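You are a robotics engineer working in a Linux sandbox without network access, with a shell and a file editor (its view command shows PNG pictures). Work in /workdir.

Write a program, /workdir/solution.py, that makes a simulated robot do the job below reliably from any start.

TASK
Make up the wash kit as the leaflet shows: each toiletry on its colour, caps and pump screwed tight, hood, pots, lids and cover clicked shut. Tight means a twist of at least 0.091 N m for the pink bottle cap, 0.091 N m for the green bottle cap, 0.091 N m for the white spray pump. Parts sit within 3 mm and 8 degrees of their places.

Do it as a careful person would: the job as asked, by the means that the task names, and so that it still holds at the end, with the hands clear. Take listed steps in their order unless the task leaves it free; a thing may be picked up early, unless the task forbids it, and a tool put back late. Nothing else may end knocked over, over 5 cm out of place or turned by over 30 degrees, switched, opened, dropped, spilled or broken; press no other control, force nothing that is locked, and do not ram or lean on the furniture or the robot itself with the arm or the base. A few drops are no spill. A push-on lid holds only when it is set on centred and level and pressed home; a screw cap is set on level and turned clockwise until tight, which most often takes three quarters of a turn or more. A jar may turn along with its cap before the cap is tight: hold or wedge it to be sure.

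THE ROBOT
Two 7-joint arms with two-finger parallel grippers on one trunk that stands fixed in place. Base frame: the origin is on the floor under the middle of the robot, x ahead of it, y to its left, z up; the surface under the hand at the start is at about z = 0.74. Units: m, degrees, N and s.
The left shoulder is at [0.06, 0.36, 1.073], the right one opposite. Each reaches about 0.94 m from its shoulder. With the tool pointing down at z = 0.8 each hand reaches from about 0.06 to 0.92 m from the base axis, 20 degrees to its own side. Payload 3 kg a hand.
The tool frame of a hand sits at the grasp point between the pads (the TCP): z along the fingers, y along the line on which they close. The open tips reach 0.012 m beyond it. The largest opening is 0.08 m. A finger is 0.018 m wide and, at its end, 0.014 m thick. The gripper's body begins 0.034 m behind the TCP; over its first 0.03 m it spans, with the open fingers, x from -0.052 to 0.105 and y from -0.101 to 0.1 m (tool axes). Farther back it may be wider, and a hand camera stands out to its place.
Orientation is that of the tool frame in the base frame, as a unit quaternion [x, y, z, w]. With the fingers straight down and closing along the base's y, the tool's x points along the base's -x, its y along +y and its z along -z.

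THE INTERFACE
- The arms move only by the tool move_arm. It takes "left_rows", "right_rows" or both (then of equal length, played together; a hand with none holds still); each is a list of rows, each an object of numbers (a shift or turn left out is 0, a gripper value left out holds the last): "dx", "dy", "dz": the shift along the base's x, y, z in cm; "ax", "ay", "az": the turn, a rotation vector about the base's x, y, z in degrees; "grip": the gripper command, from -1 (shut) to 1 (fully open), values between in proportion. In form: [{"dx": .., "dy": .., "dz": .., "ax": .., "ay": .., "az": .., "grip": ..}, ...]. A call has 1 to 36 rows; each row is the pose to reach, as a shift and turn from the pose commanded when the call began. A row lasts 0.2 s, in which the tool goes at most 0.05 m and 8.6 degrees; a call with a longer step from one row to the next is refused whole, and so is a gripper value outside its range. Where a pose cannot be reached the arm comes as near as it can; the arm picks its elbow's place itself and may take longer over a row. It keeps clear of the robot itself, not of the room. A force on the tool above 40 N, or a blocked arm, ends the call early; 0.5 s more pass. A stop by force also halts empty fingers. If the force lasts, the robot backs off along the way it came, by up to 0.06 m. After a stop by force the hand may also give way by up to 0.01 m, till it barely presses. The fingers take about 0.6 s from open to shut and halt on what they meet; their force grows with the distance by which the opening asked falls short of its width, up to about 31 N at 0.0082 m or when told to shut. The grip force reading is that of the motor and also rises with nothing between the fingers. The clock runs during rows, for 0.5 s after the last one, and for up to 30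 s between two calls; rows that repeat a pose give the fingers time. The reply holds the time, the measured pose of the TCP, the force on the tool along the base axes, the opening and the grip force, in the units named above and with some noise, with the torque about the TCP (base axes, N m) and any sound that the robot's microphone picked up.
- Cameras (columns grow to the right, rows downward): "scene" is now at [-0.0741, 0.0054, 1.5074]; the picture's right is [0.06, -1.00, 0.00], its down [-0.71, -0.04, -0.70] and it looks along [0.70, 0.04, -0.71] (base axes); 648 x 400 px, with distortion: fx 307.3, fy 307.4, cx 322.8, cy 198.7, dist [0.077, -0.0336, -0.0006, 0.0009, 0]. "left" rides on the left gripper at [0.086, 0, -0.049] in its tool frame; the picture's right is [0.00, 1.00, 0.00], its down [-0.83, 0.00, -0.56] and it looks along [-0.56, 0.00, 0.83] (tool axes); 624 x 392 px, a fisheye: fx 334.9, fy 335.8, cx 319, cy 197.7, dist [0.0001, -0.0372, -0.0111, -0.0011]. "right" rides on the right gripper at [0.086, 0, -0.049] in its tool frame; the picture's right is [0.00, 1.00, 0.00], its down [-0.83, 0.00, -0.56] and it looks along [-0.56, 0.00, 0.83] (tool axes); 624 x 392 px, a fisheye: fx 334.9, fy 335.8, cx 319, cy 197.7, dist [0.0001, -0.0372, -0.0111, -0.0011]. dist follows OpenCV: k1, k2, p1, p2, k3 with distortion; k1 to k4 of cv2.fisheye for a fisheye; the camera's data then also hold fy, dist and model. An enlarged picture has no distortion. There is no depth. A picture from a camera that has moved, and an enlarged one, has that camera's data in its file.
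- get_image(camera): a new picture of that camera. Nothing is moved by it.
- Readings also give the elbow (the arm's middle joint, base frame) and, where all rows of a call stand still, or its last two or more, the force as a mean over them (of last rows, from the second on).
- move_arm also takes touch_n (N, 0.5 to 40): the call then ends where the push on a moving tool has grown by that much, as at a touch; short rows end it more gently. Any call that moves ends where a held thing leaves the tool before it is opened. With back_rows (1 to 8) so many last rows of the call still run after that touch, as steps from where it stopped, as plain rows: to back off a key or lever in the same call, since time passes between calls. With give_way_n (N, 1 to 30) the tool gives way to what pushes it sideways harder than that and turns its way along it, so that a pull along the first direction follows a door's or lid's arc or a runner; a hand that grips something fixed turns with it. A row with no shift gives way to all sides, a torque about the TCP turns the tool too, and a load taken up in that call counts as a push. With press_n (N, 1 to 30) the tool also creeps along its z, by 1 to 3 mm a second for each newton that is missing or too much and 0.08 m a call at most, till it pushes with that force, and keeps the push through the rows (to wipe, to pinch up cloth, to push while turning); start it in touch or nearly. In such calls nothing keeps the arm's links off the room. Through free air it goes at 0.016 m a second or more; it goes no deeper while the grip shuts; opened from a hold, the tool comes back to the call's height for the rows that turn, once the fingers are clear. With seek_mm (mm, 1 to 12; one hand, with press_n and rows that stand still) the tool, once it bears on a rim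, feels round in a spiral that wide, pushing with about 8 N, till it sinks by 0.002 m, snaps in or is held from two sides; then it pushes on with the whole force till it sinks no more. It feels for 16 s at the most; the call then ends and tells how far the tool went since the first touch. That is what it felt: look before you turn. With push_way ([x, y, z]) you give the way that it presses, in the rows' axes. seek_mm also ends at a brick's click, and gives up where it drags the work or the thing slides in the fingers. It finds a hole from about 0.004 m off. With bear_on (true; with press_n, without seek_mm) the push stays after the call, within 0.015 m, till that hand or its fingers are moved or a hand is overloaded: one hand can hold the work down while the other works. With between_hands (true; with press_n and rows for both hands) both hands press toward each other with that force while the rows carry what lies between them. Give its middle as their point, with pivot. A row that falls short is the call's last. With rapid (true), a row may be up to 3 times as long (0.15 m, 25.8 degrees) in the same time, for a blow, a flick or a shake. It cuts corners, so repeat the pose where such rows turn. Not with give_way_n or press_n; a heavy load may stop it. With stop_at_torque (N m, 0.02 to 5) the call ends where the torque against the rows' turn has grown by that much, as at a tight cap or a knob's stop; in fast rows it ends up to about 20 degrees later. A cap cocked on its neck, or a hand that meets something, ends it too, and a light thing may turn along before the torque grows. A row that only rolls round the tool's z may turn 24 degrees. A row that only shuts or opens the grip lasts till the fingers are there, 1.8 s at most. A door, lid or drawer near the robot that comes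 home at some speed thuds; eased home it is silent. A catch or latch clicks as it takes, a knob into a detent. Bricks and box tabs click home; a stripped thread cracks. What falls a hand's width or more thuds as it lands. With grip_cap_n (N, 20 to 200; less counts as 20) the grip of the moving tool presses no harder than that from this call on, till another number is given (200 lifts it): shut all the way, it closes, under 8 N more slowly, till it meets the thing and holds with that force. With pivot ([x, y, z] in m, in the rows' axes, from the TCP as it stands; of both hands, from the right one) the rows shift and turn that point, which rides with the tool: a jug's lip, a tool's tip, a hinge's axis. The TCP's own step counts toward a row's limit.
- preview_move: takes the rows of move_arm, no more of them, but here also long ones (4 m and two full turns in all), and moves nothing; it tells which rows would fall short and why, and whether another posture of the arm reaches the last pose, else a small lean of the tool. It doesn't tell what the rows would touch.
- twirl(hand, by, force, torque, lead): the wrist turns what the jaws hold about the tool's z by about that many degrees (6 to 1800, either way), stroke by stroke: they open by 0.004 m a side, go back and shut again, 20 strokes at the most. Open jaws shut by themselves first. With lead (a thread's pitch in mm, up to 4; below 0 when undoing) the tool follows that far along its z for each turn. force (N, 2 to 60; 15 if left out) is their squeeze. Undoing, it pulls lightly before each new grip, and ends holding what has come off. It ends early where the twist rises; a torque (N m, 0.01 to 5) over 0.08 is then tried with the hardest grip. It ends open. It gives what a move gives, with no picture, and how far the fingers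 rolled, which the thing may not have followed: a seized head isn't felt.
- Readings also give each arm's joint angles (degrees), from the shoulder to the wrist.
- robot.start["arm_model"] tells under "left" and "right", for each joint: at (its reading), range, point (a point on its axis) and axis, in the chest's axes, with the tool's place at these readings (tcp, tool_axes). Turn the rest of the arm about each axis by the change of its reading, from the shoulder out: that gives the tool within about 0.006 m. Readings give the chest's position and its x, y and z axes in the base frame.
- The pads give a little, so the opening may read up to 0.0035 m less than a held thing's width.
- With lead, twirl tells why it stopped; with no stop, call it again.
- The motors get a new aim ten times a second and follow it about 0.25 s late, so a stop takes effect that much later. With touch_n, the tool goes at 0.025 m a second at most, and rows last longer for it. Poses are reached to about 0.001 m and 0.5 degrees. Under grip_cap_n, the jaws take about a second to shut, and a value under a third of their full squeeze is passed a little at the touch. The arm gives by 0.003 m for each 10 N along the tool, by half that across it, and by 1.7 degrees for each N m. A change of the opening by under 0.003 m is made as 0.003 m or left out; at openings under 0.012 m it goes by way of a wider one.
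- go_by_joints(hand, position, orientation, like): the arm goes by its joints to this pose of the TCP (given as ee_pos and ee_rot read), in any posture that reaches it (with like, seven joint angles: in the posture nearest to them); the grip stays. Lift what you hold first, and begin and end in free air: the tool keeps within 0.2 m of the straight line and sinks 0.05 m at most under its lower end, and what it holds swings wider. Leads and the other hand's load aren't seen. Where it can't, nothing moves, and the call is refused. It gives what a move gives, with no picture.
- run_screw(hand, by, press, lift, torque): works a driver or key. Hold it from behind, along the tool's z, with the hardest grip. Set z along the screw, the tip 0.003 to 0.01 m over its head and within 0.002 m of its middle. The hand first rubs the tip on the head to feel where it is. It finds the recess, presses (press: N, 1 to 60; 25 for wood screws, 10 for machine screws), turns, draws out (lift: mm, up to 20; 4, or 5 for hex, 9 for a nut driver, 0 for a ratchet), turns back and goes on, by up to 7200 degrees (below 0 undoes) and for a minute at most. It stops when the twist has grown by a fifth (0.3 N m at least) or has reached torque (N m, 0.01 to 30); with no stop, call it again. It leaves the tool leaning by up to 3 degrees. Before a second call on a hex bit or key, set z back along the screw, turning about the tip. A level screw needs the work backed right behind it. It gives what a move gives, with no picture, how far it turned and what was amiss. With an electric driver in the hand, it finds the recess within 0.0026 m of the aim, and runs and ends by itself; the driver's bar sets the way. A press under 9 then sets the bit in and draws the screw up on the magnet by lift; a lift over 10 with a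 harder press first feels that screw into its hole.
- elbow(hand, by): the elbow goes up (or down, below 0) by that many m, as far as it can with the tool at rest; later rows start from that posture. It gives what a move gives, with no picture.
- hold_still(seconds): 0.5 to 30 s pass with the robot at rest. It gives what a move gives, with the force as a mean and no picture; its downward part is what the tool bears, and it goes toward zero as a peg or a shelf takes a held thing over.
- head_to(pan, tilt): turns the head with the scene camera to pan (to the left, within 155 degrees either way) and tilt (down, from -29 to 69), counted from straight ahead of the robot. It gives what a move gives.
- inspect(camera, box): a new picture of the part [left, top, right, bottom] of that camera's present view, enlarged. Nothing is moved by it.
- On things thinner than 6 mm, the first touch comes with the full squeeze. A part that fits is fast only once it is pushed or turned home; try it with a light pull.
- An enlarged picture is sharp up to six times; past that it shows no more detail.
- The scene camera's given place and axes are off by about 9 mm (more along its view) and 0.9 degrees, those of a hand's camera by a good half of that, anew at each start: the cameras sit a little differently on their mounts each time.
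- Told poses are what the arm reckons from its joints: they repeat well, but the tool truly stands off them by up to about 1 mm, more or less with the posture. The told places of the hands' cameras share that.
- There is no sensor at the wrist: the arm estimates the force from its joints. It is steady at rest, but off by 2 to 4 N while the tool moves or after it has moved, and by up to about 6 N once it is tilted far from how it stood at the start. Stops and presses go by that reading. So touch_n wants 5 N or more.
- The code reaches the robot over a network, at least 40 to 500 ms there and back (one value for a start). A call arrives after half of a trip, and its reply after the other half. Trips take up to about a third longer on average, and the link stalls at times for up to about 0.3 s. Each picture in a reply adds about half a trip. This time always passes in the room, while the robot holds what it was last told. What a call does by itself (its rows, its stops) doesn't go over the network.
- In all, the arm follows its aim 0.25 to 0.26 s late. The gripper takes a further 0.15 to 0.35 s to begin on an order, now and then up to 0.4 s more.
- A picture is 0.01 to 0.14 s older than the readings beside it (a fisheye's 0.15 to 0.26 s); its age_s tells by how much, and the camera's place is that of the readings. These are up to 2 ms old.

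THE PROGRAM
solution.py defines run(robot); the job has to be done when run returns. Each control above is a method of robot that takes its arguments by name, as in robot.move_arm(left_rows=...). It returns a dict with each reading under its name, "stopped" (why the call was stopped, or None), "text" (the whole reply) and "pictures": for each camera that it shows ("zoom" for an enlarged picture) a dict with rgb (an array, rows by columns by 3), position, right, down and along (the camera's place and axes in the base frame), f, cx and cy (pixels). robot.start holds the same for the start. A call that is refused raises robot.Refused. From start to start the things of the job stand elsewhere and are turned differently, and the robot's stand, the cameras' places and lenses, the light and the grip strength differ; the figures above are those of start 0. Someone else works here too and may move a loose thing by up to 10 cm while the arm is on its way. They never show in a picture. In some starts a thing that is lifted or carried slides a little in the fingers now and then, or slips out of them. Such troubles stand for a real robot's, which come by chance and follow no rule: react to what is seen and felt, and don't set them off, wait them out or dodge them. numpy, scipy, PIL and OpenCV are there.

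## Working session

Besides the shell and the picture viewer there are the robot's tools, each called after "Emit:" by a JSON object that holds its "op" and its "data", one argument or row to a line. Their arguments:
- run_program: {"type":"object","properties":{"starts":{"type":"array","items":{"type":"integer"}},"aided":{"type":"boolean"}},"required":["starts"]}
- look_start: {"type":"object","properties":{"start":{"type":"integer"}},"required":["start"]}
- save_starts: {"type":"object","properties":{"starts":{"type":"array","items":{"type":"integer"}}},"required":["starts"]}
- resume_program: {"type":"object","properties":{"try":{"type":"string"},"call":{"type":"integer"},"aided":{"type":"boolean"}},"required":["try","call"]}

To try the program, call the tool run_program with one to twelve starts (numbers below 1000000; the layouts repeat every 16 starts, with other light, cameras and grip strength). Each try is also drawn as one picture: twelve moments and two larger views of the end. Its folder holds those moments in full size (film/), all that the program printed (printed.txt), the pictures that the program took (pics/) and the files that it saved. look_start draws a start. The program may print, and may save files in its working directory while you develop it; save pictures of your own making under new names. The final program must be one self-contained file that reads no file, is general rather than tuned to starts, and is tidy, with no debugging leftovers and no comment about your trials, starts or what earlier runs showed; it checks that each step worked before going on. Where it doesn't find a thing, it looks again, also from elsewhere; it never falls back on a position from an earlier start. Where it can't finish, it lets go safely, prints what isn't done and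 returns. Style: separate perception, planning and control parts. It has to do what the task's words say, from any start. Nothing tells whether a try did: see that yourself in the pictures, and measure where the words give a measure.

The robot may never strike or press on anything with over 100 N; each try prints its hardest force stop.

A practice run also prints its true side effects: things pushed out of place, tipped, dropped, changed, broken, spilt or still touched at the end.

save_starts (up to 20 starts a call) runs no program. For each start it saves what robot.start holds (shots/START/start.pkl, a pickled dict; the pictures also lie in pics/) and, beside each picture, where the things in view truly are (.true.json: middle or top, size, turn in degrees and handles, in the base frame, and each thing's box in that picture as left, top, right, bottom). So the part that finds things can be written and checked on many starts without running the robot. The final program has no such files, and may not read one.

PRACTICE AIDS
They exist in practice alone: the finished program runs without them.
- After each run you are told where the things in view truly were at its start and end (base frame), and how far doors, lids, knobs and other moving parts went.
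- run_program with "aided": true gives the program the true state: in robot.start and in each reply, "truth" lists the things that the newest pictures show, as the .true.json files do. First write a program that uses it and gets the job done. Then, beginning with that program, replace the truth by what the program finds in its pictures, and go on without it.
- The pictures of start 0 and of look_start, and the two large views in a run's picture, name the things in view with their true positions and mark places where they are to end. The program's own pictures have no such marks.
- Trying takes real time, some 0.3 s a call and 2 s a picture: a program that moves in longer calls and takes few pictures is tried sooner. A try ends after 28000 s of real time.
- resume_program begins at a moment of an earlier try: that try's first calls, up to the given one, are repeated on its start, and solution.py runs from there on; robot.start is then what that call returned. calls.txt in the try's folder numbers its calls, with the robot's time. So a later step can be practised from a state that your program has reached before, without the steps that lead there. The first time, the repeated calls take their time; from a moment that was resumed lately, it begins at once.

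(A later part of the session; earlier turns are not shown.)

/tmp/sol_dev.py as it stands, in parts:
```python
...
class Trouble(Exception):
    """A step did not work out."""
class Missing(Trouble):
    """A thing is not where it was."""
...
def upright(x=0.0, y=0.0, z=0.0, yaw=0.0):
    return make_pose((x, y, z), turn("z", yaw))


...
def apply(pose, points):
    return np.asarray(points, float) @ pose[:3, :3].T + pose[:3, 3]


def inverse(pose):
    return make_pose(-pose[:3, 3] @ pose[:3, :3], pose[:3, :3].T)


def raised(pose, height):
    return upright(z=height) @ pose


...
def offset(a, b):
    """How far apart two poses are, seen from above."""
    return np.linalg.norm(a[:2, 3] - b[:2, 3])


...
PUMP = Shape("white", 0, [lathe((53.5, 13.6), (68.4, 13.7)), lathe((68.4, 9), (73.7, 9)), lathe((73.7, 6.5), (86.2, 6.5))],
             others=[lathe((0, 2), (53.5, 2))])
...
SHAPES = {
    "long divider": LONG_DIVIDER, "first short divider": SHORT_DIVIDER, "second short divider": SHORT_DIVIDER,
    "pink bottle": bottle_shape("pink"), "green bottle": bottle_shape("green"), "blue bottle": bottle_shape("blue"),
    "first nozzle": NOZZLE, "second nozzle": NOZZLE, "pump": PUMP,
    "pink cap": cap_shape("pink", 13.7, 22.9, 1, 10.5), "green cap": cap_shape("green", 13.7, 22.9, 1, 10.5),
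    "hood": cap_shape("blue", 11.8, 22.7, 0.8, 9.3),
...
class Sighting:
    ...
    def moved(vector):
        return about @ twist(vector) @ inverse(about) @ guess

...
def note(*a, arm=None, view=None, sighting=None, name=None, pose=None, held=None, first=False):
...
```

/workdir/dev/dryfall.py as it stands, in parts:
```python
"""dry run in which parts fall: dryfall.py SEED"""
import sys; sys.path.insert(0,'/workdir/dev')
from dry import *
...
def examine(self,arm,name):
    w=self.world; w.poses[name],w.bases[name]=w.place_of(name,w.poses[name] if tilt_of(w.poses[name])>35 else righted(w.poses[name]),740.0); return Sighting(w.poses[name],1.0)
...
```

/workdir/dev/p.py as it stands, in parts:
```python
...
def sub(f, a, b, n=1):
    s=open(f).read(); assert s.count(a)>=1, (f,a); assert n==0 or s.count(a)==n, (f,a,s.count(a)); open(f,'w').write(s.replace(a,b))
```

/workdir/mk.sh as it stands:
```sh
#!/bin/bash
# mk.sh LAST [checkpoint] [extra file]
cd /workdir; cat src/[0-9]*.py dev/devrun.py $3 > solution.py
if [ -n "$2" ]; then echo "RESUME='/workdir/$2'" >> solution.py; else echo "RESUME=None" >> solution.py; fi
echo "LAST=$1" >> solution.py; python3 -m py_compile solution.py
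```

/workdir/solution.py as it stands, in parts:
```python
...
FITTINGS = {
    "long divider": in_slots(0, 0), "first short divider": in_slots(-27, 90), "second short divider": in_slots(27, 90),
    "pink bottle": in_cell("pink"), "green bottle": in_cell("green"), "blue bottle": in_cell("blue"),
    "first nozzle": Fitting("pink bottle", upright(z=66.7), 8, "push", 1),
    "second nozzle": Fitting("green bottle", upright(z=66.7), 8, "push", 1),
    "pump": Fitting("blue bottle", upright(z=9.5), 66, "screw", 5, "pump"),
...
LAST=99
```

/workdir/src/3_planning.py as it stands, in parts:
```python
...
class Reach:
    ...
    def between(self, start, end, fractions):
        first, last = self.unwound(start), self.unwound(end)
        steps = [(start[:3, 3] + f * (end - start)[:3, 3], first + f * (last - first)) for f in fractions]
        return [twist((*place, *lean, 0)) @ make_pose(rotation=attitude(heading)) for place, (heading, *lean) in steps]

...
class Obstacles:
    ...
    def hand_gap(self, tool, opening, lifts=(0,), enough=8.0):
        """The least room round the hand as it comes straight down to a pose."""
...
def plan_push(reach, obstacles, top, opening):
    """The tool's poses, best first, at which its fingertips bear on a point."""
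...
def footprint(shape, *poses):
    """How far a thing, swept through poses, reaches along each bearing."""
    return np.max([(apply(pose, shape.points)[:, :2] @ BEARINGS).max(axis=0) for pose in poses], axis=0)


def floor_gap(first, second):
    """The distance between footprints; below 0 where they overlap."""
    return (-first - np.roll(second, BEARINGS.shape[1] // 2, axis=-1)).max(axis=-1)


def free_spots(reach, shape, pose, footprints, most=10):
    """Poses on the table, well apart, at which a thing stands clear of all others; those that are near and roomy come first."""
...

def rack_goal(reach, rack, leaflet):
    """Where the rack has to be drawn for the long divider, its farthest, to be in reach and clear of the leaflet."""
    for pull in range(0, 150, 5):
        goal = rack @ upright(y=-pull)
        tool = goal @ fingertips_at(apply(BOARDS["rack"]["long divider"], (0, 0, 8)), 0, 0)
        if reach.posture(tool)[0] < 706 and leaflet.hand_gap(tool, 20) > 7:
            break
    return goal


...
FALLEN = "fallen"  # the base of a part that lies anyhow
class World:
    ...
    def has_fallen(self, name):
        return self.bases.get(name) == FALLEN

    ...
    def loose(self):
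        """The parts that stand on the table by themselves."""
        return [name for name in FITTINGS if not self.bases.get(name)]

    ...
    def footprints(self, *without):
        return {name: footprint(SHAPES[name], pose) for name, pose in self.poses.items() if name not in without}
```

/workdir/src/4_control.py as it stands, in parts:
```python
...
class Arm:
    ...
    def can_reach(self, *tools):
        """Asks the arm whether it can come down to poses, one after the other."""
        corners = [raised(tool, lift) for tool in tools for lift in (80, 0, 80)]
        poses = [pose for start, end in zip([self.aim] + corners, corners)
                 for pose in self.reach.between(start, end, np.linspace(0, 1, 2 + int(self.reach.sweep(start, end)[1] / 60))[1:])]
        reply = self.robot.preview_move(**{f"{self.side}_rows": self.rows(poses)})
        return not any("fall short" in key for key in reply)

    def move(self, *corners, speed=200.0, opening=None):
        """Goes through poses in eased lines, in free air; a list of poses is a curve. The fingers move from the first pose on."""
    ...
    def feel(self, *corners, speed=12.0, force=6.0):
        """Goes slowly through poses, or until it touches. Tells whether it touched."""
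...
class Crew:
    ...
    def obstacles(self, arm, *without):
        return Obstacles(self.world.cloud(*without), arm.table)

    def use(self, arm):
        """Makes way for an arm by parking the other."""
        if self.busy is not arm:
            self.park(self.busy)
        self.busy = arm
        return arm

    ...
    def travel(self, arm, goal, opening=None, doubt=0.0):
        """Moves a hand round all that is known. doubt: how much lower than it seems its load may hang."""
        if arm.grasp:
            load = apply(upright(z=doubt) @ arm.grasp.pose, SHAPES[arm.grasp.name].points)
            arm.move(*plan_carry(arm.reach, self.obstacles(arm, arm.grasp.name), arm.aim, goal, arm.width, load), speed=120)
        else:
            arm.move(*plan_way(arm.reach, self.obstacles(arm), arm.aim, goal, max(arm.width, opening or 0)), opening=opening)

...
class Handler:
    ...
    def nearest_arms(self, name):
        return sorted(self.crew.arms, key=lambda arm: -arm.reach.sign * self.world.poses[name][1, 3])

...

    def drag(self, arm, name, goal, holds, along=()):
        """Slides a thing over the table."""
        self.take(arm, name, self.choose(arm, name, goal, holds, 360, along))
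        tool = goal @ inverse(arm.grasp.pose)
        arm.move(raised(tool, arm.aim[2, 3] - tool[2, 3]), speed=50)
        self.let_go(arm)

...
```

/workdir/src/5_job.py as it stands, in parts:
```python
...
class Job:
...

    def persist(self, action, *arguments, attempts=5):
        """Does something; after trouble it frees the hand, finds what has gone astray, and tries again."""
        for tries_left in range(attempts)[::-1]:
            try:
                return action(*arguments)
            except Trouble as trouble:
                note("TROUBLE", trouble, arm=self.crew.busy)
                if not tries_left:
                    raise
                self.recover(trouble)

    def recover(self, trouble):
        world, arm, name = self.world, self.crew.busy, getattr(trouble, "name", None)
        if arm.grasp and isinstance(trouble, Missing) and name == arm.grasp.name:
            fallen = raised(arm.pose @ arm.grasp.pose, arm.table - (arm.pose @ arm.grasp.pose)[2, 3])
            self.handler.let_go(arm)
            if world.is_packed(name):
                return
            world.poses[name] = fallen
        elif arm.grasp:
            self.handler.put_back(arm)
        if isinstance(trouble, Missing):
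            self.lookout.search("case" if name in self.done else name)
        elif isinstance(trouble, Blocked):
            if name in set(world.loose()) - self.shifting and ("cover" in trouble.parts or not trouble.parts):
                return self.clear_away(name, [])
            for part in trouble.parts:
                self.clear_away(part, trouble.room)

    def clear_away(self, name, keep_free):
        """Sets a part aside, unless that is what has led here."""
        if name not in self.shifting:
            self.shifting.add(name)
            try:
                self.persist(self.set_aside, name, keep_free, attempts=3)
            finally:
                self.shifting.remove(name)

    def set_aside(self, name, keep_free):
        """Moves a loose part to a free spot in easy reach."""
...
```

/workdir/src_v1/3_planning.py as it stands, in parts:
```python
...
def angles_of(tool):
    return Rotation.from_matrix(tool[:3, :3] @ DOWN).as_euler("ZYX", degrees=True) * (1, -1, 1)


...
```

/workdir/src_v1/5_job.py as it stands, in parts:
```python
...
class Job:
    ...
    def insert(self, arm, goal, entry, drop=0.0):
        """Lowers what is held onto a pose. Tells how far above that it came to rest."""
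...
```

```bash
cd /workdir; cat dev/p.py; cat > /tmp/e1.py <<'EOF'
import sys; sys.path.insert(0,'/workdir/dev')
from p import sub
sub('src/3_planning.py','''def rack_goal(''','''def plan_drawing(reach, obstacles, shape, pose, footprints):
    """Ways to draw a thing out into the open with the fingertips on its top: the tool's first and last pose, best first."""
    points, own = apply(pose, shape.points), footprint(shape, pose)
    waist = apply(pose, (0, 0, 61) if shape is PUMP else shape.middle)
    top = points[np.argmax(points[:, 2] - 0.5 * np.linalg.norm(points[:, :2] - waist[:2], axis=1))]
    tools = plan_push(reach, obstacles, top, 0)
    for spot in free_spots(reach, shape, pose, footprints, 20):
        shift = upright(*(spot - pose)[:2, 3] * 60 / max(offset(spot, pose), 60))
        if all(floor_gap(footprint(shape, pose, shift @ pose), other) > min(floor_gap(own, other), 5) - 2 for other in footprints):
            for tool in tools:
                if min(obstacles.hand_gap(way, 0) for way in reach.between(tool, shift @ tool, (0.3, 0.6, 1))) > 1:
                    yield tool, shift @ tool


def rack_goal(''')
sub('src/4_control.py','''    def drag(self, arm''','''    def draw_clear(self, name):
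        """Draws a part that the fingers cannot get round out into the open."""
        world, pose = self.world, self.world.poses[name]
        for arm in self.nearest_arms(name):
            for start, end in plan_drawing(arm.reach, self.crew.obstacles(arm, name), SHAPES[name], pose, world.footprints(name).values()):
                if arm.can_reach(start, end):
                    self.crew.travel(self.crew.use(arm), raised(start, 18), 0)
                    arm.feel(raised(start, -12), force=5)
                    depth = arm.pose[2, 3] - start[2, 3] - 2.5
                    note("  drawing", name, angles_of(start), (end - start)[:2, 3], depth, arm=arm)
                    arm.move(raised(start, depth), raised(end, depth), speed=25)
                    note("  drawn", arm=arm)
                    arm.move(raised(end, 10), speed=25)
                    world.poses[name], world.bases[name] = end @ inverse(start) @ pose, FALLEN
                    return
        raise Trouble(f"there is no way to get at the {name}")

    def drag(self, arm''')
sub('src/5_job.py','''    def persist(self, action, *arguments, attempts=5):
        """Does something; after trouble it frees the hand, finds what has gone astray, and tries again."""
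        for tries_left in range(attempts)[::-1]:
            try:
                return action(*arguments)
            except Trouble as trouble:
                note("TROUBLE", trouble, arm=self.crew.busy)
                if not tries_left:
                    raise
                self.recover(trouble)
''','''    def persist(self, action, *arguments, attempts=8):
        """Does something; after trouble it frees the hand, finds what has gone astray, and tries again."""
        last = None
        for _ in range(attempts):
            try:
                if last:
                    self.recover(last)
                return action(*arguments)
            except Trouble as trouble:
                note("TROUBLE", trouble, arm=self.crew.busy)
                last = trouble
        raise last
''')
sub('src/5_job.py','''        elif isinstance(trouble, Blocked):
            if name in set(world.loose()) - self.shifting and ("cover" in trouble.parts or not trouble.parts):
                return self.clear_away(name, [])
            for part in trouble.parts:
                self.clear_away(part, trouble.room)
''','''        elif isinstance(trouble, Blocked):
            self.make_way(name, trouble.parts, trouble.room)

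    def make_way(self, name, parts, room):
        """Moves the parts that hinder the taking of one, or else that one itself. The cover is the last to be moved."""
        world, awkward = self.world, "cover" in parts or not parts
        if awkward and name in set(world.loose()) - self.shifting:
            self.clear_away(name, [])
        elif awkward and world.has_fallen(name) or not parts and name in world.loose() and SHAPES[name].height < 30:
            self.handler.draw_clear(name)
            if not self.lookout.examine(self.crew.busy, name):
                raise Missing(name)
        else:
            for part in parts:
                self.clear_away(part, room)
''')
sub('src/5_job.py','keep_free, attempts=3)','keep_free, attempts=4)')
EOF
python3 /tmp/e1.py; export OMP_NUM_THREADS=1 OPENBLAS_NUM_THREADS=1
(timeout 560 python3 dev/dryfall.py 2 "long divider" "green bottle" pump "second nozzle" hood "soap lid" tube > /tmp/d0.txt 2>&1 &) ; sleep 4; timeout 550 python3 dev/dryfall.py 1 "first short divider" "pink bottle" pump "first nozzle" tube 2>&1 | tail -12; sleep 20; cat /tmp/d0.txt | uniq
```

```text
import re
def sub(f, a, b, n=1):
    s=open(f).read(); assert s.count(a)>=1, (f,a); assert n==0 or s.count(a)==n, (f,a,s.count(a)); open(f,'w').write(s.replace(a,b))
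FELL first nozzle (658.1 -148.1 754.1 y-93.0) 139
  righting first nozzle right take [177.0 -37.0 0.0] put [132.0 22.0 -0.0] tilts 139.00 80.00 [0.0 6.8 2.3] (658.0 -148.9 748.4 y-138.0) 1.55
  laying first nozzle right take [-48.0 -10.0 0.0] put [90.0 -26.0 0.0] tilts 80.00 64.00 [0.0 8.0 8.9] (650.0 -129.1 746.1 y0.0) 0.00
  righting first nozzle right take [-90.0 -34.0 -0.0] put [90.0 22.0 0.0] tilts 64.00 8.00 [0.0 4.0 15.8] (650.0 -131.7 740.9 y-180.0) 0
TROUBLE the pump is not where it was
FELL pump (591.0 -137.7 778.3 y115.0) 112
TROUBLE there is no way to take the pump
  laying pump right take [25.0 -16.0 -0.0] put [-90.0 -16.0 -0.0] tilts 112.00 112.00 [0.0 3.0 60.7] (550.0 -255.2 778.3 y0.0) 0.00
  righting pump right take [-90.0 -46.0 -0.0] put [60.0 66.0 -0.0] tilts 112.00 0.00 [0.0 2.7 62.2] (697.0 -54.0 753.5 y150.0) 16.09
TROUBLE the tube is not where it was
FELL tube (688.6 347.0 758.0 y113.8) 98
  righting tube left take [-156.2 26.0 0.0] put [-156.2 -72.0 0.0] tilts 98.00 0.00 [0.0 7.6 56.5] (720.0 310.0 740.0 y113.8) 0
2 ok 100s moved ['pink bottle'] ['TROUBLE the long divider is not where it was', 'B long divider', 'TROUBLE the green bottle is not where it was', 'TROUBLE the second nozzle is not where it was', 'TROUBLE the pump is not where it was', 'TROUBLE the hood is not where it was']
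arrange: case (689.1 5.3 740.0 y-98.8) -> (670.0 0.0 740.0 y-90.0) rack pull 10.00
TROUBLE the long divider is not where it was
FELL long divider (814.2 136.3 741.6 y27.4) 90
  passing left pinch [27.4 -0.0 0.0] [0.0 -0.0 -45.0] [-68.5 11.4 9.6] taker [0.0 -0.0 45.0] [14.0 0.0 21.0] (0, 180)
TROUBLE there is no way to take the long divider
set aside pink bottle (728.9 139.2 740.0 y-90.0) (660.0 140.0 740.0 y-90.0)
  passing left pinch [27.4 -0.0 0.0] [0.0 -0.0 -45.0] [-68.5 11.4 9.6] taker [0.0 -0.0 45.0] [14.0 0.0 21.0] (0, 180)
TROUBLE the green bottle is not where it was
FELL green bottle (626.8 173.5 760.0 y95.5) 90
  righting green bottle left take [-174.5 24.0 0.0] put [-174.5 -61.0 0.0] tilts 90.00 5.00 [0.0 2.7 47.2] (666.8 189.7 741.7 y95.5) 0
TROUBLE the second nozzle is not where it was
FELL second nozzle (685.9 -143.9 746.1 y177.4) 64
  laying second nozzle right take [87.4 -10.0 -0.0] put [-90.0 -10.0 -0.0] tilts 64.00 64.00 [0.0 9.4 9.6] (670.0 -129.1 746.1 y0.0) 0.00
  righting second nozzle right take [-90.0 -40.0 0.0] put [75.0 24.0 0.0] tilts 64.00 0.00 [0.0 3.3 16.2] (670.0 -130.0 740.0 y165.0) 0.93
TROUBLE the pump is not where it was
FELL pump (570.2 -117.1 753.6 y85.2) 90
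  righting pump right take [175.2 18.0 0.0] put [180.0 -72.0 0.0] tilts 90.00 0.00 [0.0 9.2 58.7] (697.0 -54.0 753.5 y90.0) 0
TROUBLE the hood is not where it was
FELL hood (609.5 -231.4 751.7 y-30.2) 90
  righting hood right take [59.8 24.0 0.0] put [59.8 -44.0 0.0] tilts 90.00 22.00 [0.0 7.3 15.3] (592.1 -226.3 744.4 y-30.2) 0
TROUBLE the tube is not where it was
FELL tube (689.8 270.7 758.0 y-161.0) 98
  righting tube left take [-71.0 20.0 0.0] put [-101.0 -72.0 0.0] tilts 98.00 6.00 [0.0 7.8 55.7] (648.8 233.8 741.7 y169.0) 0
TROUBLE the soap lid is not where it was
FELL soap lid (823.9 -104.8 760.9 y0.0) 180
  righting soap lid right take [50.4 24.0 -0.0] put [-15.0 -58.0 0.0] tilts 180.00 98.00 [0.0 3.3 3.7] (600.0 -192.7 765.7 y-105.0) 0.16
  righting soap lid right take [165.0 -56.0 -0.0] put [120.0 27.0 0.0] tilts 98.00 15.00 [0.0 2.0 13.2] (591.4 -192.3 746.0 y-150.0) 0
REACH (557.9 -183.1 784.3 y-33.7) 398 164 7
REACH (555.9 -190.7 783.8 y-83.8) 405 171 3
```

```bash
cd /workdir
./mk.sh 11 "" dev/drops2.py; echo "SEED=0;FAR=.85;DROPPING=set(FITTINGS)-{'cover'}" >> solution.py
```

```text
(no output)
```

Emit:
{"op": "run_program", "data": {
  "starts": [60,61,62,63],
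  "aided": true
}}

```text
start 60: the program ran to its end; ended at 2492 s after 1603 calls; force stops 1, the hardest at 41 N; side effects: none; picture: runs/044_start60/film.png
truly, at the start (base frame, m): grey wash case middle [0.737, -0.024, 0.752], turned -102.0 degrees; long divider middle [0.85, 0.205, 0.757], turned -82.0 degrees; short divider middle [0.81, 0.199, 0.757], turned -82.0 degrees; short divider middle [0.77, 0.193, 0.757], turned -82.0 degrees; pink travel bottle middle [0.572, 0.029, 0.777], turned -89.0 degrees; white bottle nozzle middle [0.69, -0.268, 0.756], turned -89.0 degrees; green travel bottle middle [0.674, 0.231, 0.777], turned -97.0 degrees; white bottle nozzle middle [0.692, -0.326, 0.756], turned -89.0 degrees; blue spray bottle middle [0.771, 0.358, 0.777], turned -64.0 degrees; orange cream pot middle [0.595, 0.148, 0.753], turned -62.0 degrees; yellow soap holder middle [0.601, 0.235, 0.748], turned -79.0 degrees; small soap cake middle [0.658, 0.305, 0.75], turned -127.0 degrees; small black tube middle [0.618, 0.455, 0.784], turned -86.0 degrees; pink bottle cap middle [0.55, -0.14, 0.752], turned -109.0 degrees; green bottle cap middle [0.625, -0.143, 0.752], turned -82.0 degrees; white spray pump middle [0.693, -0.404, 0.795], turned -89.0 degrees
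truly, at the end (base frame, m): grey wash case middle [0.737, -0.029, 0.752], turned -84.0 degrees; long divider middle [0.736, -0.029, 0.753], turned -84.0 degrees; short divider middle [0.798, 0.196, 0.754], turned -78.0 degrees; short divider middle [0.693, 0.125, 0.742], turned -55.0 degrees; pink travel bottle middle [0.753, 0.026, 0.772], turned 68.0 degrees; white bottle nozzle middle [0.691, -0.267, 0.756], turned -89.0 degrees; green travel bottle middle [0.763, -0.029, 0.781], turned -85.0 degrees; white bottle nozzle middle [0.733, -0.315, 0.748], turned -103.0 degrees; blue spray bottle middle [0.77, -0.079, 0.781], turned -83.0 degrees; orange cream pot middle [0.595, 0.148, 0.753], turned -62.0 degrees; yellow soap holder middle [0.601, 0.235, 0.748], turned -79.0 degrees; small soap cake middle [0.658, 0.305, 0.75], turned -127.0 degrees; small black tube middle [0.618, 0.455, 0.784], turned -86.0 degrees; pink bottle cap middle [0.55, -0.14, 0.752], turned -109.0 degrees; green bottle cap middle [0.625, -0.143, 0.752], turned -82.0 degrees; white spray pump middle [0.77, -0.079, 0.796], turned -90.0 degrees
long divider:260; first short divider: LOST <run_path>.Missing: the first short divider is not where it was; second short divider: LOST <run_path>.Blocked: there is no way to take the second short divider; pink bottle: LOST <run_path>.Trouble: there is no way to get at the pink bottle; green bottle:207; blue bottle:45; second nozzle: LOST <run_path>.Trouble: there is no way to get at the second nozzle; pump:102

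start 61: the program ran to its end; ended at 1691 s after 1102 calls; force stops 0; side effects: none; picture: runs/044_start61/film.png
truly, at the start (base frame, m): grey wash case middle [0.742, -0.008, 0.752], turned -109.0 degrees; long divider middle [0.843, 0.259, 0.757], turned -85.0 degrees; short divider middle [0.803, 0.255, 0.757], turned -85.0 degrees; short divider middle [0.763, 0.251, 0.757], turned -85.0 degrees; pink travel bottle middle [0.66, 0.147, 0.777], turned -94.0 degrees; white bottle nozzle middle [0.699, -0.215, 0.756], turned -96.0 degrees; green travel bottle middle [0.698, 0.224, 0.777], turned -100.0 degrees; white bottle nozzle middle [0.693, -0.273, 0.756], turned -96.0 degrees; blue spray bottle middle [0.673, 0.286, 0.777], turned -91.0 degrees; orange cream pot middle [0.598, 0.158, 0.753], turned -88.0 degrees; yellow soap holder middle [0.572, 0.24, 0.748], turned -81.0 degrees; small soap cake middle [0.574, 0.327, 0.75], turned -97.0 degrees; small black tube middle [0.628, 0.438, 0.784], turned -45.0 degrees; pink bottle cap middle [0.603, -0.248, 0.752], turned -118.0 degrees; green bottle cap middle [0.581, -0.15, 0.752], turned -99.0 degrees; white spray pump middle [0.685, -0.35, 0.795], turned -96.0 degrees
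truly, at the end (base frame, m): grey wash case middle [0.672, 0.001, 0.752], turned -90.0 degrees; long divider middle [0.672, 0.002, 0.754], turned -90.0 degrees; short divider middle [0.721, 0.146, 0.742], turned -54.0 degrees; short divider middle [0.788, 0.245, 0.75], turned -82.0 degrees; pink travel bottle middle [0.698, 0.056, 0.781], turned -89.0 degrees; white bottle nozzle middle [0.698, 0.056, 0.819], turned -81.0 degrees; green travel bottle middle [0.709, 0.017, 0.778], turned -122.0 degrees; white bottle nozzle middle [0.693, -0.272, 0.756], turned -96.0 degrees; blue spray bottle middle [0.7, -0.052, 0.781], turned -90.0 degrees; orange cream pot middle [0.598, 0.158, 0.753], turned -88.0 degrees; yellow soap holder middle [0.572, 0.24, 0.748], turned -81.0 degrees; small soap cake middle [0.574, 0.327, 0.75], turned -97.0 degrees; small black tube middle [0.628, 0.438, 0.784], turned -45.0 degrees; pink bottle cap middle [0.603, -0.248, 0.752], turned -118.0 degrees; green bottle cap middle [0.581, -0.15, 0.752], turned -99.0 degrees; white spray pump middle [0.7, -0.052, 0.796], turned -76.0 degrees
long divider:51; first short divider: LOST <run_path>.Blocked: there is no way to take the first short divider; second short divider: LOST th>.Trouble: the fingers met something beside the second short divider; pink bottle:44; green bottle: LOST <run_path>.Blocked: there is no way to take the green bottle; blue bottle:45; first nozzle:57; pump:95

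start 62: the program ran to its end; ended at 3442 s after 2023 calls; force stops 0; side effects: none; picture: runs/044_start62/film.png
truly, at the start (base frame, m): grey wash case middle [0.765, 0.016, 0.752], turned -88.0 degrees; long divider middle [0.882, 0.326, 0.757], turned -71.0 degrees; short divider middle [0.845, 0.313, 0.757], turned -71.0 degrees; short divider middle [0.807, 0.3, 0.757], turned -71.0 degrees; pink travel bottle middle [0.732, 0.158, 0.777], turned -57.0 degrees; white bottle nozzle middle [0.696, -0.14, 0.756], turned -98.0 degrees; green travel bottle middle [0.678, 0.225, 0.777], turned -96.0 degrees; white bottle nozzle middle [0.689, -0.197, 0.756], turned -98.0 degrees; blue spray bottle middle [0.715, 0.29, 0.777], turned -76.0 degrees; orange cream pot middle [0.65, 0.072, 0.753], turned -91.0 degrees; yellow soap holder middle [0.596, 0.164, 0.748], turned -93.0 degrees; small soap cake middle [0.634, 0.323, 0.75], turned -90.0 degrees; small black tube middle [0.64, 0.428, 0.784], turned -86.0 degrees; pink bottle cap middle [0.612, -0.229, 0.752], turned -127.0 degrees; green bottle cap middle [0.595, -0.168, 0.752], turned -100.0 degrees; white spray pump middle [0.678, -0.275, 0.795], turned -98.0 degrees
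truly, at the end (base frame, m): grey wash case middle [0.669, 0.001, 0.752], turned -90.0 degrees; long divider middle [0.759, 0.042, 0.742], turned -81.0 degrees; short divider middle [0.669, 0.028, 0.753], turned 180.0 degrees; short divider middle [0.67, -0.027, 0.763], turned 179.0 degrees; pink travel bottle middle [0.696, 0.054, 0.781], turned -90.0 degrees; white bottle nozzle middle [0.696, -0.14, 0.756], turned -98.0 degrees; green travel bottle middle [1.227, 0.374, 0.76], turned -175.0 degrees; white bottle nozzle middle [0.689, -0.197, 0.756], turned -98.0 degrees; blue spray bottle middle [0.709, 0.219, 0.778], turned -114.0 degrees; orange cream pot middle [0.56, 0.071, 0.753], turned -107.0 degrees; yellow soap holder middle [0.596, 0.164, 0.748], turned -93.0 degrees; small soap cake middle [0.634, 0.323, 0.75], turned -90.0 degrees; small black tube middle [0.64, 0.428, 0.784], turned -86.0 degrees; pink bottle cap middle [0.612, -0.229, 0.752], turned -127.0 degrees; green bottle cap middle [0.595, -0.168, 0.752], turned -100.0 degrees; white spray pump middle [0.678, -0.275, 0.795], turned -98.0 degrees
long divider: LOST <run_path>.Blocked: there is no way to take the long divider; first short divider:144; second short divider:95; pink bottle:28; green bottle: LOST <run_path>.Trouble: the green bottle is nowhere to be seen; blue bottle: LOST <run_path>.Trouble: the green bottle is nowhere to be seen; first nozzle: LOST <run_path>.Trouble: the green bottle is nowhere to be seen

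start 63: the program ran to its end; ended at 1945 s after 1125 calls; force stops 0; side effects: none; picture: runs/044_start63/film.png
truly, at the start (base frame, m): grey wash case middle [0.692, 0.013, 0.752], turned -96.0 degrees; long divider middle [0.891, 0.308, 0.757], turned -96.0 degrees; short divider middle [0.852, 0.312, 0.757], turned -96.0 degrees; short divider middle [0.812, 0.316, 0.757], turned -96.0 degrees; pink travel bottle middle [0.707, 0.165, 0.777], turned -67.0 degrees; white bottle nozzle middle [0.688, -0.259, 0.756], turned -96.0 degrees; green travel bottle middle [0.665, 0.245, 0.777], turned -93.0 degrees; white bottle nozzle middle [0.682, -0.317, 0.756], turned -96.0 degrees; blue spray bottle middle [0.657, 0.321, 0.777], turned -82.0 degrees; orange cream pot middle [0.551, 0.03, 0.753], turned -96.0 degrees; yellow soap holder middle [0.603, 0.206, 0.748], turned -83.0 degrees; small soap cake middle [0.557, 0.333, 0.75], turned -108.0 degrees; small black tube middle [0.568, 0.393, 0.784], turned -76.0 degrees; pink bottle cap middle [0.659, -0.181, 0.752], turned -103.0 degrees; green bottle cap middle [0.584, -0.205, 0.752], turned -106.0 degrees; white spray pump middle [0.674, -0.394, 0.795], turned -96.0 degrees
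truly, at the end (base frame, m): grey wash case middle [0.67, 0.001, 0.752], turned -90.0 degrees; long divider middle [0.67, 0.001, 0.753], turned -90.0 degrees; short divider middle [0.762, 0.157, 0.742], turned -60.0 degrees; short divider middle [0.669, -0.026, 0.753], turned 0.0 degrees; pink travel bottle middle [0.695, 0.056, 0.781], turned -89.0 degrees; white bottle nozzle middle [0.695, 0.056, 0.819], turned -68.0 degrees; green travel bottle middle [0.696, 0.002, 0.781], turned -88.0 degrees; white bottle nozzle middle [0.948, 0.001, 0.749], turned -52.0 degrees; blue spray bottle middle [0.696, -0.053, 0.781], turned -92.0 degrees; orange cream pot middle [0.551, 0.03, 0.753], turned -96.0 degrees; yellow soap holder middle [0.603, 0.206, 0.748], turned -83.0 degrees; small soap cake middle [0.557, 0.333, 0.75], turned -108.0 degrees; small black tube middle [0.568, 0.393, 0.784], turned -76.0 degrees; pink bottle cap middle [0.644, -0.169, 0.752], turned -93.0 degrees; green bottle cap middle [0.584, -0.205, 0.752], turned -106.0 degrees; white spray pump middle [0.622, -0.14, 0.762], turned -151.0 degrees
long divider:83; first short divider: LOST <run_path>.Blocked: there is no way to take the first short divider; second short divider:45; pink bottle:27; green bottle:44; blue bottle:46; first nozzle:65; second nozzle: LOST <run_path>.Blocked: there is no way to take the second nozzle; pump: LOST <run_path>.Trouble: the right hand fell short
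```

```bash
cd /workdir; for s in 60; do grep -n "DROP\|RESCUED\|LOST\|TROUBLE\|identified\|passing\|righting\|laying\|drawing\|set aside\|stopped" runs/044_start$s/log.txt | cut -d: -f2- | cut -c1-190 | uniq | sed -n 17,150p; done
```

```text
DROP long divider row 10/19 at (733.7 93.1 778.0 y-84.5) gap to case 3
#96 TROUBLE the long divider is not where it was | w12.0 f[1.5 0.9 0.5] 
#101   identified long divider (778.2 97.0 751.6 y167.4) 0.92 fallen ERR [-1.1 -1.3] -5
#107   identified long divider (779.0 97.6 748.6 y168.5) 0.92 fallen ERR [-0.3 -0.7] -4
#119   identified long divider (779.1 97.7 748.6 y168.5) 0.93 fallen ERR [-0.2 -0.6] -4
#193 TROUBLE there is no way to take the long divider | w16.1 f[2.8 0.6 0.4] 
#196   drawing long divider [-15.0 -0.0 0.0] [-59.8 -4.2] -0.24 | w0.0 f[-1.0 1.2 2.0] touch
#204   identified long divider (749.5 90.2 740.8 y-9.6) 0.92 fallen ERR [-0.1 -0.2] 0
#214   identified long divider (749.4 90.2 740.8 y-9.6) 0.92 fallen ERR [-0.2 -0.2] 0
#288 TROUBLE there is no way to take the long divider | w0.0 f[2.3 1.3 0.5] 
#291   drawing long divider [-75.0 15.0 0.0] [-59.7 5.9] -1.82 | w0.0 f[1.1 2.4 3.6] touch
#299   identified long divider (692.8 95.7 740.6 y-9.5) 0.92 fallen ERR [-0.8 -0.7] -1
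#309   identified long divider (692.8 95.6 740.9 y-9.5) 0.92 fallen ERR [-0.8 -0.8] -0
#321   passing left pinch [-9.5 0.0 0.1] [0.0 -0.0 -45.0] [-58.5 11.4 9.6] taker [18.2 -17.4 47.8] [-0.2 0.0 23.6] (0, 0)
RESCUED long divider
DROP first short divider row 4/25 at (778.6 190.3 772.7 y-84.1) gap to case 89
#357 TROUBLE the first short divider is not where it was | w12.0 f[-0.1 1.9 0.6] 
#360   identified first short divider (782.6 191.4 747.3 y-83.7) 0.86 rack ERR [3.6 -0.6] 0
#375 TROUBLE the first short divider is not where it was | w19.2 f[-0.7 -0.3 1.7] 
#377   identified first short divider (781.6 191.0 747.3 y-83.6) 0.86 rack ERR [2.6 -1.0] 0
#392 TROUBLE the first short divider is not where it was | w19.2 f[2.9 0.3 0.7] 
#394   identified first short divider (781.8 191.2 747.3 y-83.6) 0.86 rack ERR [2.8 -0.8] 0
#409 TROUBLE the first short divider is not where it was | w19.2 f[1.4 2.6 0.3] 
#411   identified first short divider (781.8 191.3 747.3 y-83.6) 0.86 rack ERR [2.8 -0.7] 0
#426 TROUBLE the first short divider is not where it was | w19.2 f[1.1 1.2 -0.4] 
#428   identified first short divider (781.7 191.1 747.3 y-83.6) 0.86 rack ERR [2.7 -0.9] 0
#443 TROUBLE the first short divider is not where it was | w19.2 f[0.3 2.4 -0.7] 
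#445   identified first short divider (781.8 191.2 747.3 y-83.7) 0.86 rack ERR [2.8 -0.8] 0
#460 TROUBLE the first short divider is not where it was | w19.2 f[1.3 1.3 0.7] 
#462   identified first short divider (781.3 191.4 747.3 y-83.6) 0.86 rack ERR [2.3 -0.6] 0
#477 TROUBLE the first short divider is not where it was | w19.2 f[0.2 2.8 -0.4] 
LOST first short divider
DROP second short divider row 9/24 at (713.2 130.9 782.7 y-61.2) gap to case 37
#502 TROUBLE the second short divider is not where it was | w12.0 f[1.4 3.0 -1.2] 
#507   identified second short divider (712.6 120.5 740.2 y-55.0) 0.91 fallen ERR [-0.3 -0.9] -0
#513   identified second short divider (712.2 120.3 741.1 y-55.2) 0.93 fallen ERR [-0.6 -1.1] -0
#519   identified first short divider (800.3 196.5 742.8 y-78.9) 0.61 fallen ERR [4.1 1.0] -1
#525   identified first short divider (805.6 197.1 758.4 y101.1) 0.81 fallen ERR [0.2 -0.4] -1
#533   identified second short divider (712.5 120.2 740.9 y-55.1) 0.93 fallen ERR [-0.4 -1.2] -0
#583 TROUBLE there is no way to take the second short divider | w16.1 f[1.3 1.7 -0.5] 
#586   drawing second short divider [-15.0 -0.0 0.0] [-12.5 9.8] -1.45 | w0.0 f[1.5 1.5 -0.4] touch
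#594   identified second short divider (700.3 129.9 741.0 y-55.2) 0.93 fallen ERR [-0.5 -0.6] -0
#604   identified second short divider (700.3 129.9 740.9 y-55.1) 0.93 fallen ERR [-0.5 -0.6] -0
#678 TROUBLE there is no way to take the second short divider | w0.0 f[2.0 1.4 -1.2] 
#681   drawing second short divider [-15.0 -0.0 0.0] [-0.3 0.1] -1.79 | w0.0 f[2.0 1.9 -1.0] touch
#689   identified second short divider (700.7 130.3 740.7 y-55.1) 0.93 fallen ERR [-0.1 -1.2] -0
#699   identified second short divider (700.6 130.5 741.0 y-55.2) 0.93 fallen ERR [-0.3 -1.0] -0
#773 TROUBLE there is no way to take the second short divider | w0.0 f[2.4 0.7 0.4] 
#776   drawing second short divider [-15.0 -0.0 0.0] [-0.6 -0.5] -1.82 | w0.0 f[0.9 1.5 1.0] touch
#784   identified second short divider (699.8 130.6 741.0 y-55.1) 0.93 fallen ERR [-0.0 -0.9] -0
#794   identified second short divider (700.0 130.3 740.6 y-55.1) 0.93 fallen ERR [0.1 -1.1] -0
#868 TROUBLE there is no way to take the second short divider | w0.0 f[1.6 4.1 2.1] 
#871   drawing second short divider [-15.0 -0.0 0.0] [0.0 -0.3] -1.23 | w0.0 f[2.5 0.7 0.4] touch
#879   identified second short divider (700.0 130.1 741.4 y-55.3) 0.93 fallen ERR [-0.9 -0.3] -0
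#889   identified second short divider (700.3 129.8 740.6 y-55.1) 0.93 fallen ERR [-0.6 -0.6] -0
#963 TROUBLE there is no way to take the second short divider | w0.0 f[0.7 3.4 1.0] 
#966   drawing second short divider [-15.0 -0.0 0.0] [-0.3 0.2] -1.39 | w0.0 f[3.4 1.4 0.9] touch
#974   identified second short divider (700.0 129.8 741.1 y-55.1) 0.93 fallen ERR [-0.8 -0.7] -0
#984   identified second short divider (700.1 129.8 741.0 y-55.2) 0.93 fallen ERR [-0.7 -0.7] -0
#1058 TROUBLE there is no way to take the second short divider | w0.0 f[2.0 0.0 0.1] 
#1061   drawing second short divider [-15.0 -0.0 0.0] [-0.1 0.2] -1.88 | w0.0 f[1.0 1.0 0.1] touch
#1069   identified second short divider (700.6 129.4 740.8 y-55.1) 0.93 fallen ERR [-0.2 -1.1] -0
#1079   identified second short divider (700.6 129.4 740.7 y-55.1) 0.93 fallen ERR [-0.2 -1.1] -0
#1153 TROUBLE there is no way to take the second short divider | w0.0 f[1.5 2.7 -0.7] 
    giver, pinch, meeting, taker, way = self.unhindered(name, [self.world.poses[name]], lambda parts: self.passing(name, parts))
LOST second short divider
DROP pink bottle row 14/18 at (758.2 24.9 777.3 y-85.4) gap to case -43
#1168 TROUBLE the pink bottle is not where it was | w28.3 f[1.7 2.6 0.6] 
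#1173   identified pink bottle (757.3 13.5 763.0 y6.1) 0.82 fallen ERR [0.2 -0.6] 0
#1179   identified pink bottle (757.1 12.7 762.6 y5.5) 0.77 fallen ERR [-0.3 -1.5] -1
#1179 TROUBLE there is no way to take the pink bottle | w32.4 f[2.3 1.5 -0.2] 
#1182   drawing pink bottle [-30.0 15.0 -0.0] [-3.1 59.9] -2.55 | w0.0 f[0.5 2.6 -1.4] touch
#1190   identified pink bottle (752.1 40.7 762.6 y3.4) 0.85 fallen ERR [-0.7 -1.6] 0
#1190 TROUBLE there is no way to take the pink bottle | w0.0 f[2.4 1.3 -1.1] 
#1190 TROUBLE there is no way to get at the pink bottle | w0.0 f[2.4 1.3 -1.1] 
#1190 TROUBLE there is no way to take the pink bottle | w0.0 f[2.4 1.3 -1.1] 
#1190 TROUBLE there is no way to get at the pink bottle | w0.0 f[2.4 1.3 -1.1] 
#1190 TROUBLE there is no way to take the pink bottle | w0.0 f[2.4 1.3 -1.1] 
#1190 TROUBLE there is no way to get at the pink bottle | w0.0 f[2.4 1.3 -1.1] 
LOST pink bottle
DROP green bottle row 6/22 at (697.2 161.3 756.3 y-92.9) gap to case 92
#1205 TROUBLE the green bottle is not where it was | w27.8 f[0.8 2.1 0.9] 
#1210   identified green bottle (701.7 140.7 759.3 y76.5) 0.87 fallen ERR [0.0 -1.0] -179
#1216   identified green bottle (701.3 141.2 757.9 y76.1) 0.82 fallen ERR [-0.4 -0.8] -180
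#1223   laying green bottle left take [166.1 -0.9 0.0] put [-90.0 -0.0 0.0] tilts 89.05 90.00 [0.0 3.0 46.0] (570.0 -7.4 759.2 y180.0) 0.00
      stopped #1229 stopped in row 5 (left hand): the held thing left the tool; the commanded pose is now the measured one
#1229 TROUBLE the green bottle is not where it was | w34.8 f[3.7 1.1 0.3] 
#1235   identified green bottle (703.5 140.5 758.3 y74.8) 0.86 fallen ERR [0.6 -1.1] 180
#1241   identified green bottle (703.0 140.9 758.3 y74.8) 0.82 fallen ERR [0.0 -0.9] 180
#1248   laying green bottle left take [164.8 -0.4 -0.0] put [-90.0 -0.0 0.0] tilts 89.55 90.00 [0.0 3.0 46.0] (570.0 -7.4 759.2 y180.0) 0.00
#1264   identified green bottle (571.0 -7.9 757.1 y-179.7) 0.81 fallen ERR [-0.2 -0.6] -180
#1271   righting green bottle left take [-89.7 16.7 0.0] put [-119.7 -72.0 0.0] tilts 88.70 0.00 [0.0 2.9 46.9] (570.0 -10.0 739.2 y150.3) 0
#1287   identified green bottle (569.3 -12.1 738.4 y0.0) 0.91 None ERR [-0.7 -1.1] -5
      stopped #1309 stopped in row 3 (right hand): the force on the tool passed its limit at 41 N (the readings are from after the stop); the commanded pose is now the me
#1349 TROUBLE the green bottle does not go in | w18.7 f[0.8 1.2 -2.0] 
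#1360   identified green bottle (575.1 -30.2 738.8 y-90.0) 0.80 None ERR [-0.9 0.8] -86
#1366   identified green bottle (575.2 -30.2 738.9 y0.0) 0.87 None ERR [-0.8 0.8] 4
RESCUED green bottle
DROP blue bottle row 10/38 at (704.5 269.2 768.3 y-75.5) gap to case 196
#1413 TROUBLE the blue bottle is not where it was | w28.1 f[1.6 2.0 0.1] 
#1416   identified blue bottle (703.9 276.6 739.0 y-90.0) 0.79 None ERR [-0.1 -0.4] -16
#1422   identified blue bottle (703.6 276.4 738.5 y0.0) 0.81 None ERR [-0.4 -0.6] 74
RESCUED blue bottle
DROP second nozzle row 5/25 at (692.2 -321.8 801.2 y136.3) gap to case 190
#1458 TROUBLE the second nozzle is not where it was | w27.6 f[-1.7 1.6 -3.2] 
#1461   identified second nozzle (727.3 -338.6 738.9 y-90.0) 0.78 None ERR [0.3 1.4] 
#1467   identified second nozzle (723.9 -345.4 744.2 y155.3) 0.78 fallen ERR [-0.6 1.3] 
#1467 TROUBLE there is no way to take the second nozzle | w31.7 f[-0.1 1.2 -1.6] 
#1470   drawing second nozzle [150.0 -45.0 0.0] [2.4 60.0] -2.49 | w0.0 f[-2.1 1.2 -1.2] touch
#1478 TROUBLE the second nozzle is not where it was | w0.0 f[0.9 0.7 -2.5] 
#1480   identified second nozzle (730.9 -326.0 738.9 y-90.0) 0.76 None ERR [-1.1 2.0] 
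#1486   identified second nozzle (730.6 -331.6 753.2 y164.2) 0.80 fallen ERR [-0.9 1.6] 
#1486 TROUBLE there is no way to take the second nozzle | w0.0 f[0.0 1.4 -2.6] 
#1489   drawing second nozzle [150.0 -45.0 0.0] [9.4 31.6] -3.63 | w0.0 f[-2.5 1.6 -1.4] touch
#1498   identified second nozzle (733.9 -309.5 753.2 y-14.9) 0.72 fallen ERR [-0.7 0.5] 
#1498 TROUBLE there is no way to take the second nozzle | w0.0 f[-1.6 2.1 -2.3] 
#1498 TROUBLE there is no way to get at the second nozzle | w0.0 f[-1.6 2.1 -2.3] 
#1498 TROUBLE there is no way to take the second nozzle | w0.0 f[-1.6 2.1 -2.3] 
#1498 TROUBLE there is no way to get at the second nozzle | w0.0 f[-1.6 2.1 -2.3] 
LOST second nozzle
DROP pump row 6/33 at (686.8 -398.4 818.6 y16.4) gap to case 263
#1513 TROUBLE the pump is not where it was | w35.3 f[-0.3 0.2 -0.9] 
#1516   identified pump (698.1 -401.1 750.9 y-87.0) 0.82 stand ERR [4.1 1.9] 
#1522   identified pump (697.8 -406.3 761.5 y-87.0) 0.91 fallen ERR [0.1 0.7] 
#1532   identified pump (697.8 -406.4 761.7 y-87.0) 0.92 fallen ERR [0.1 0.7] 
RESCUED pump
```

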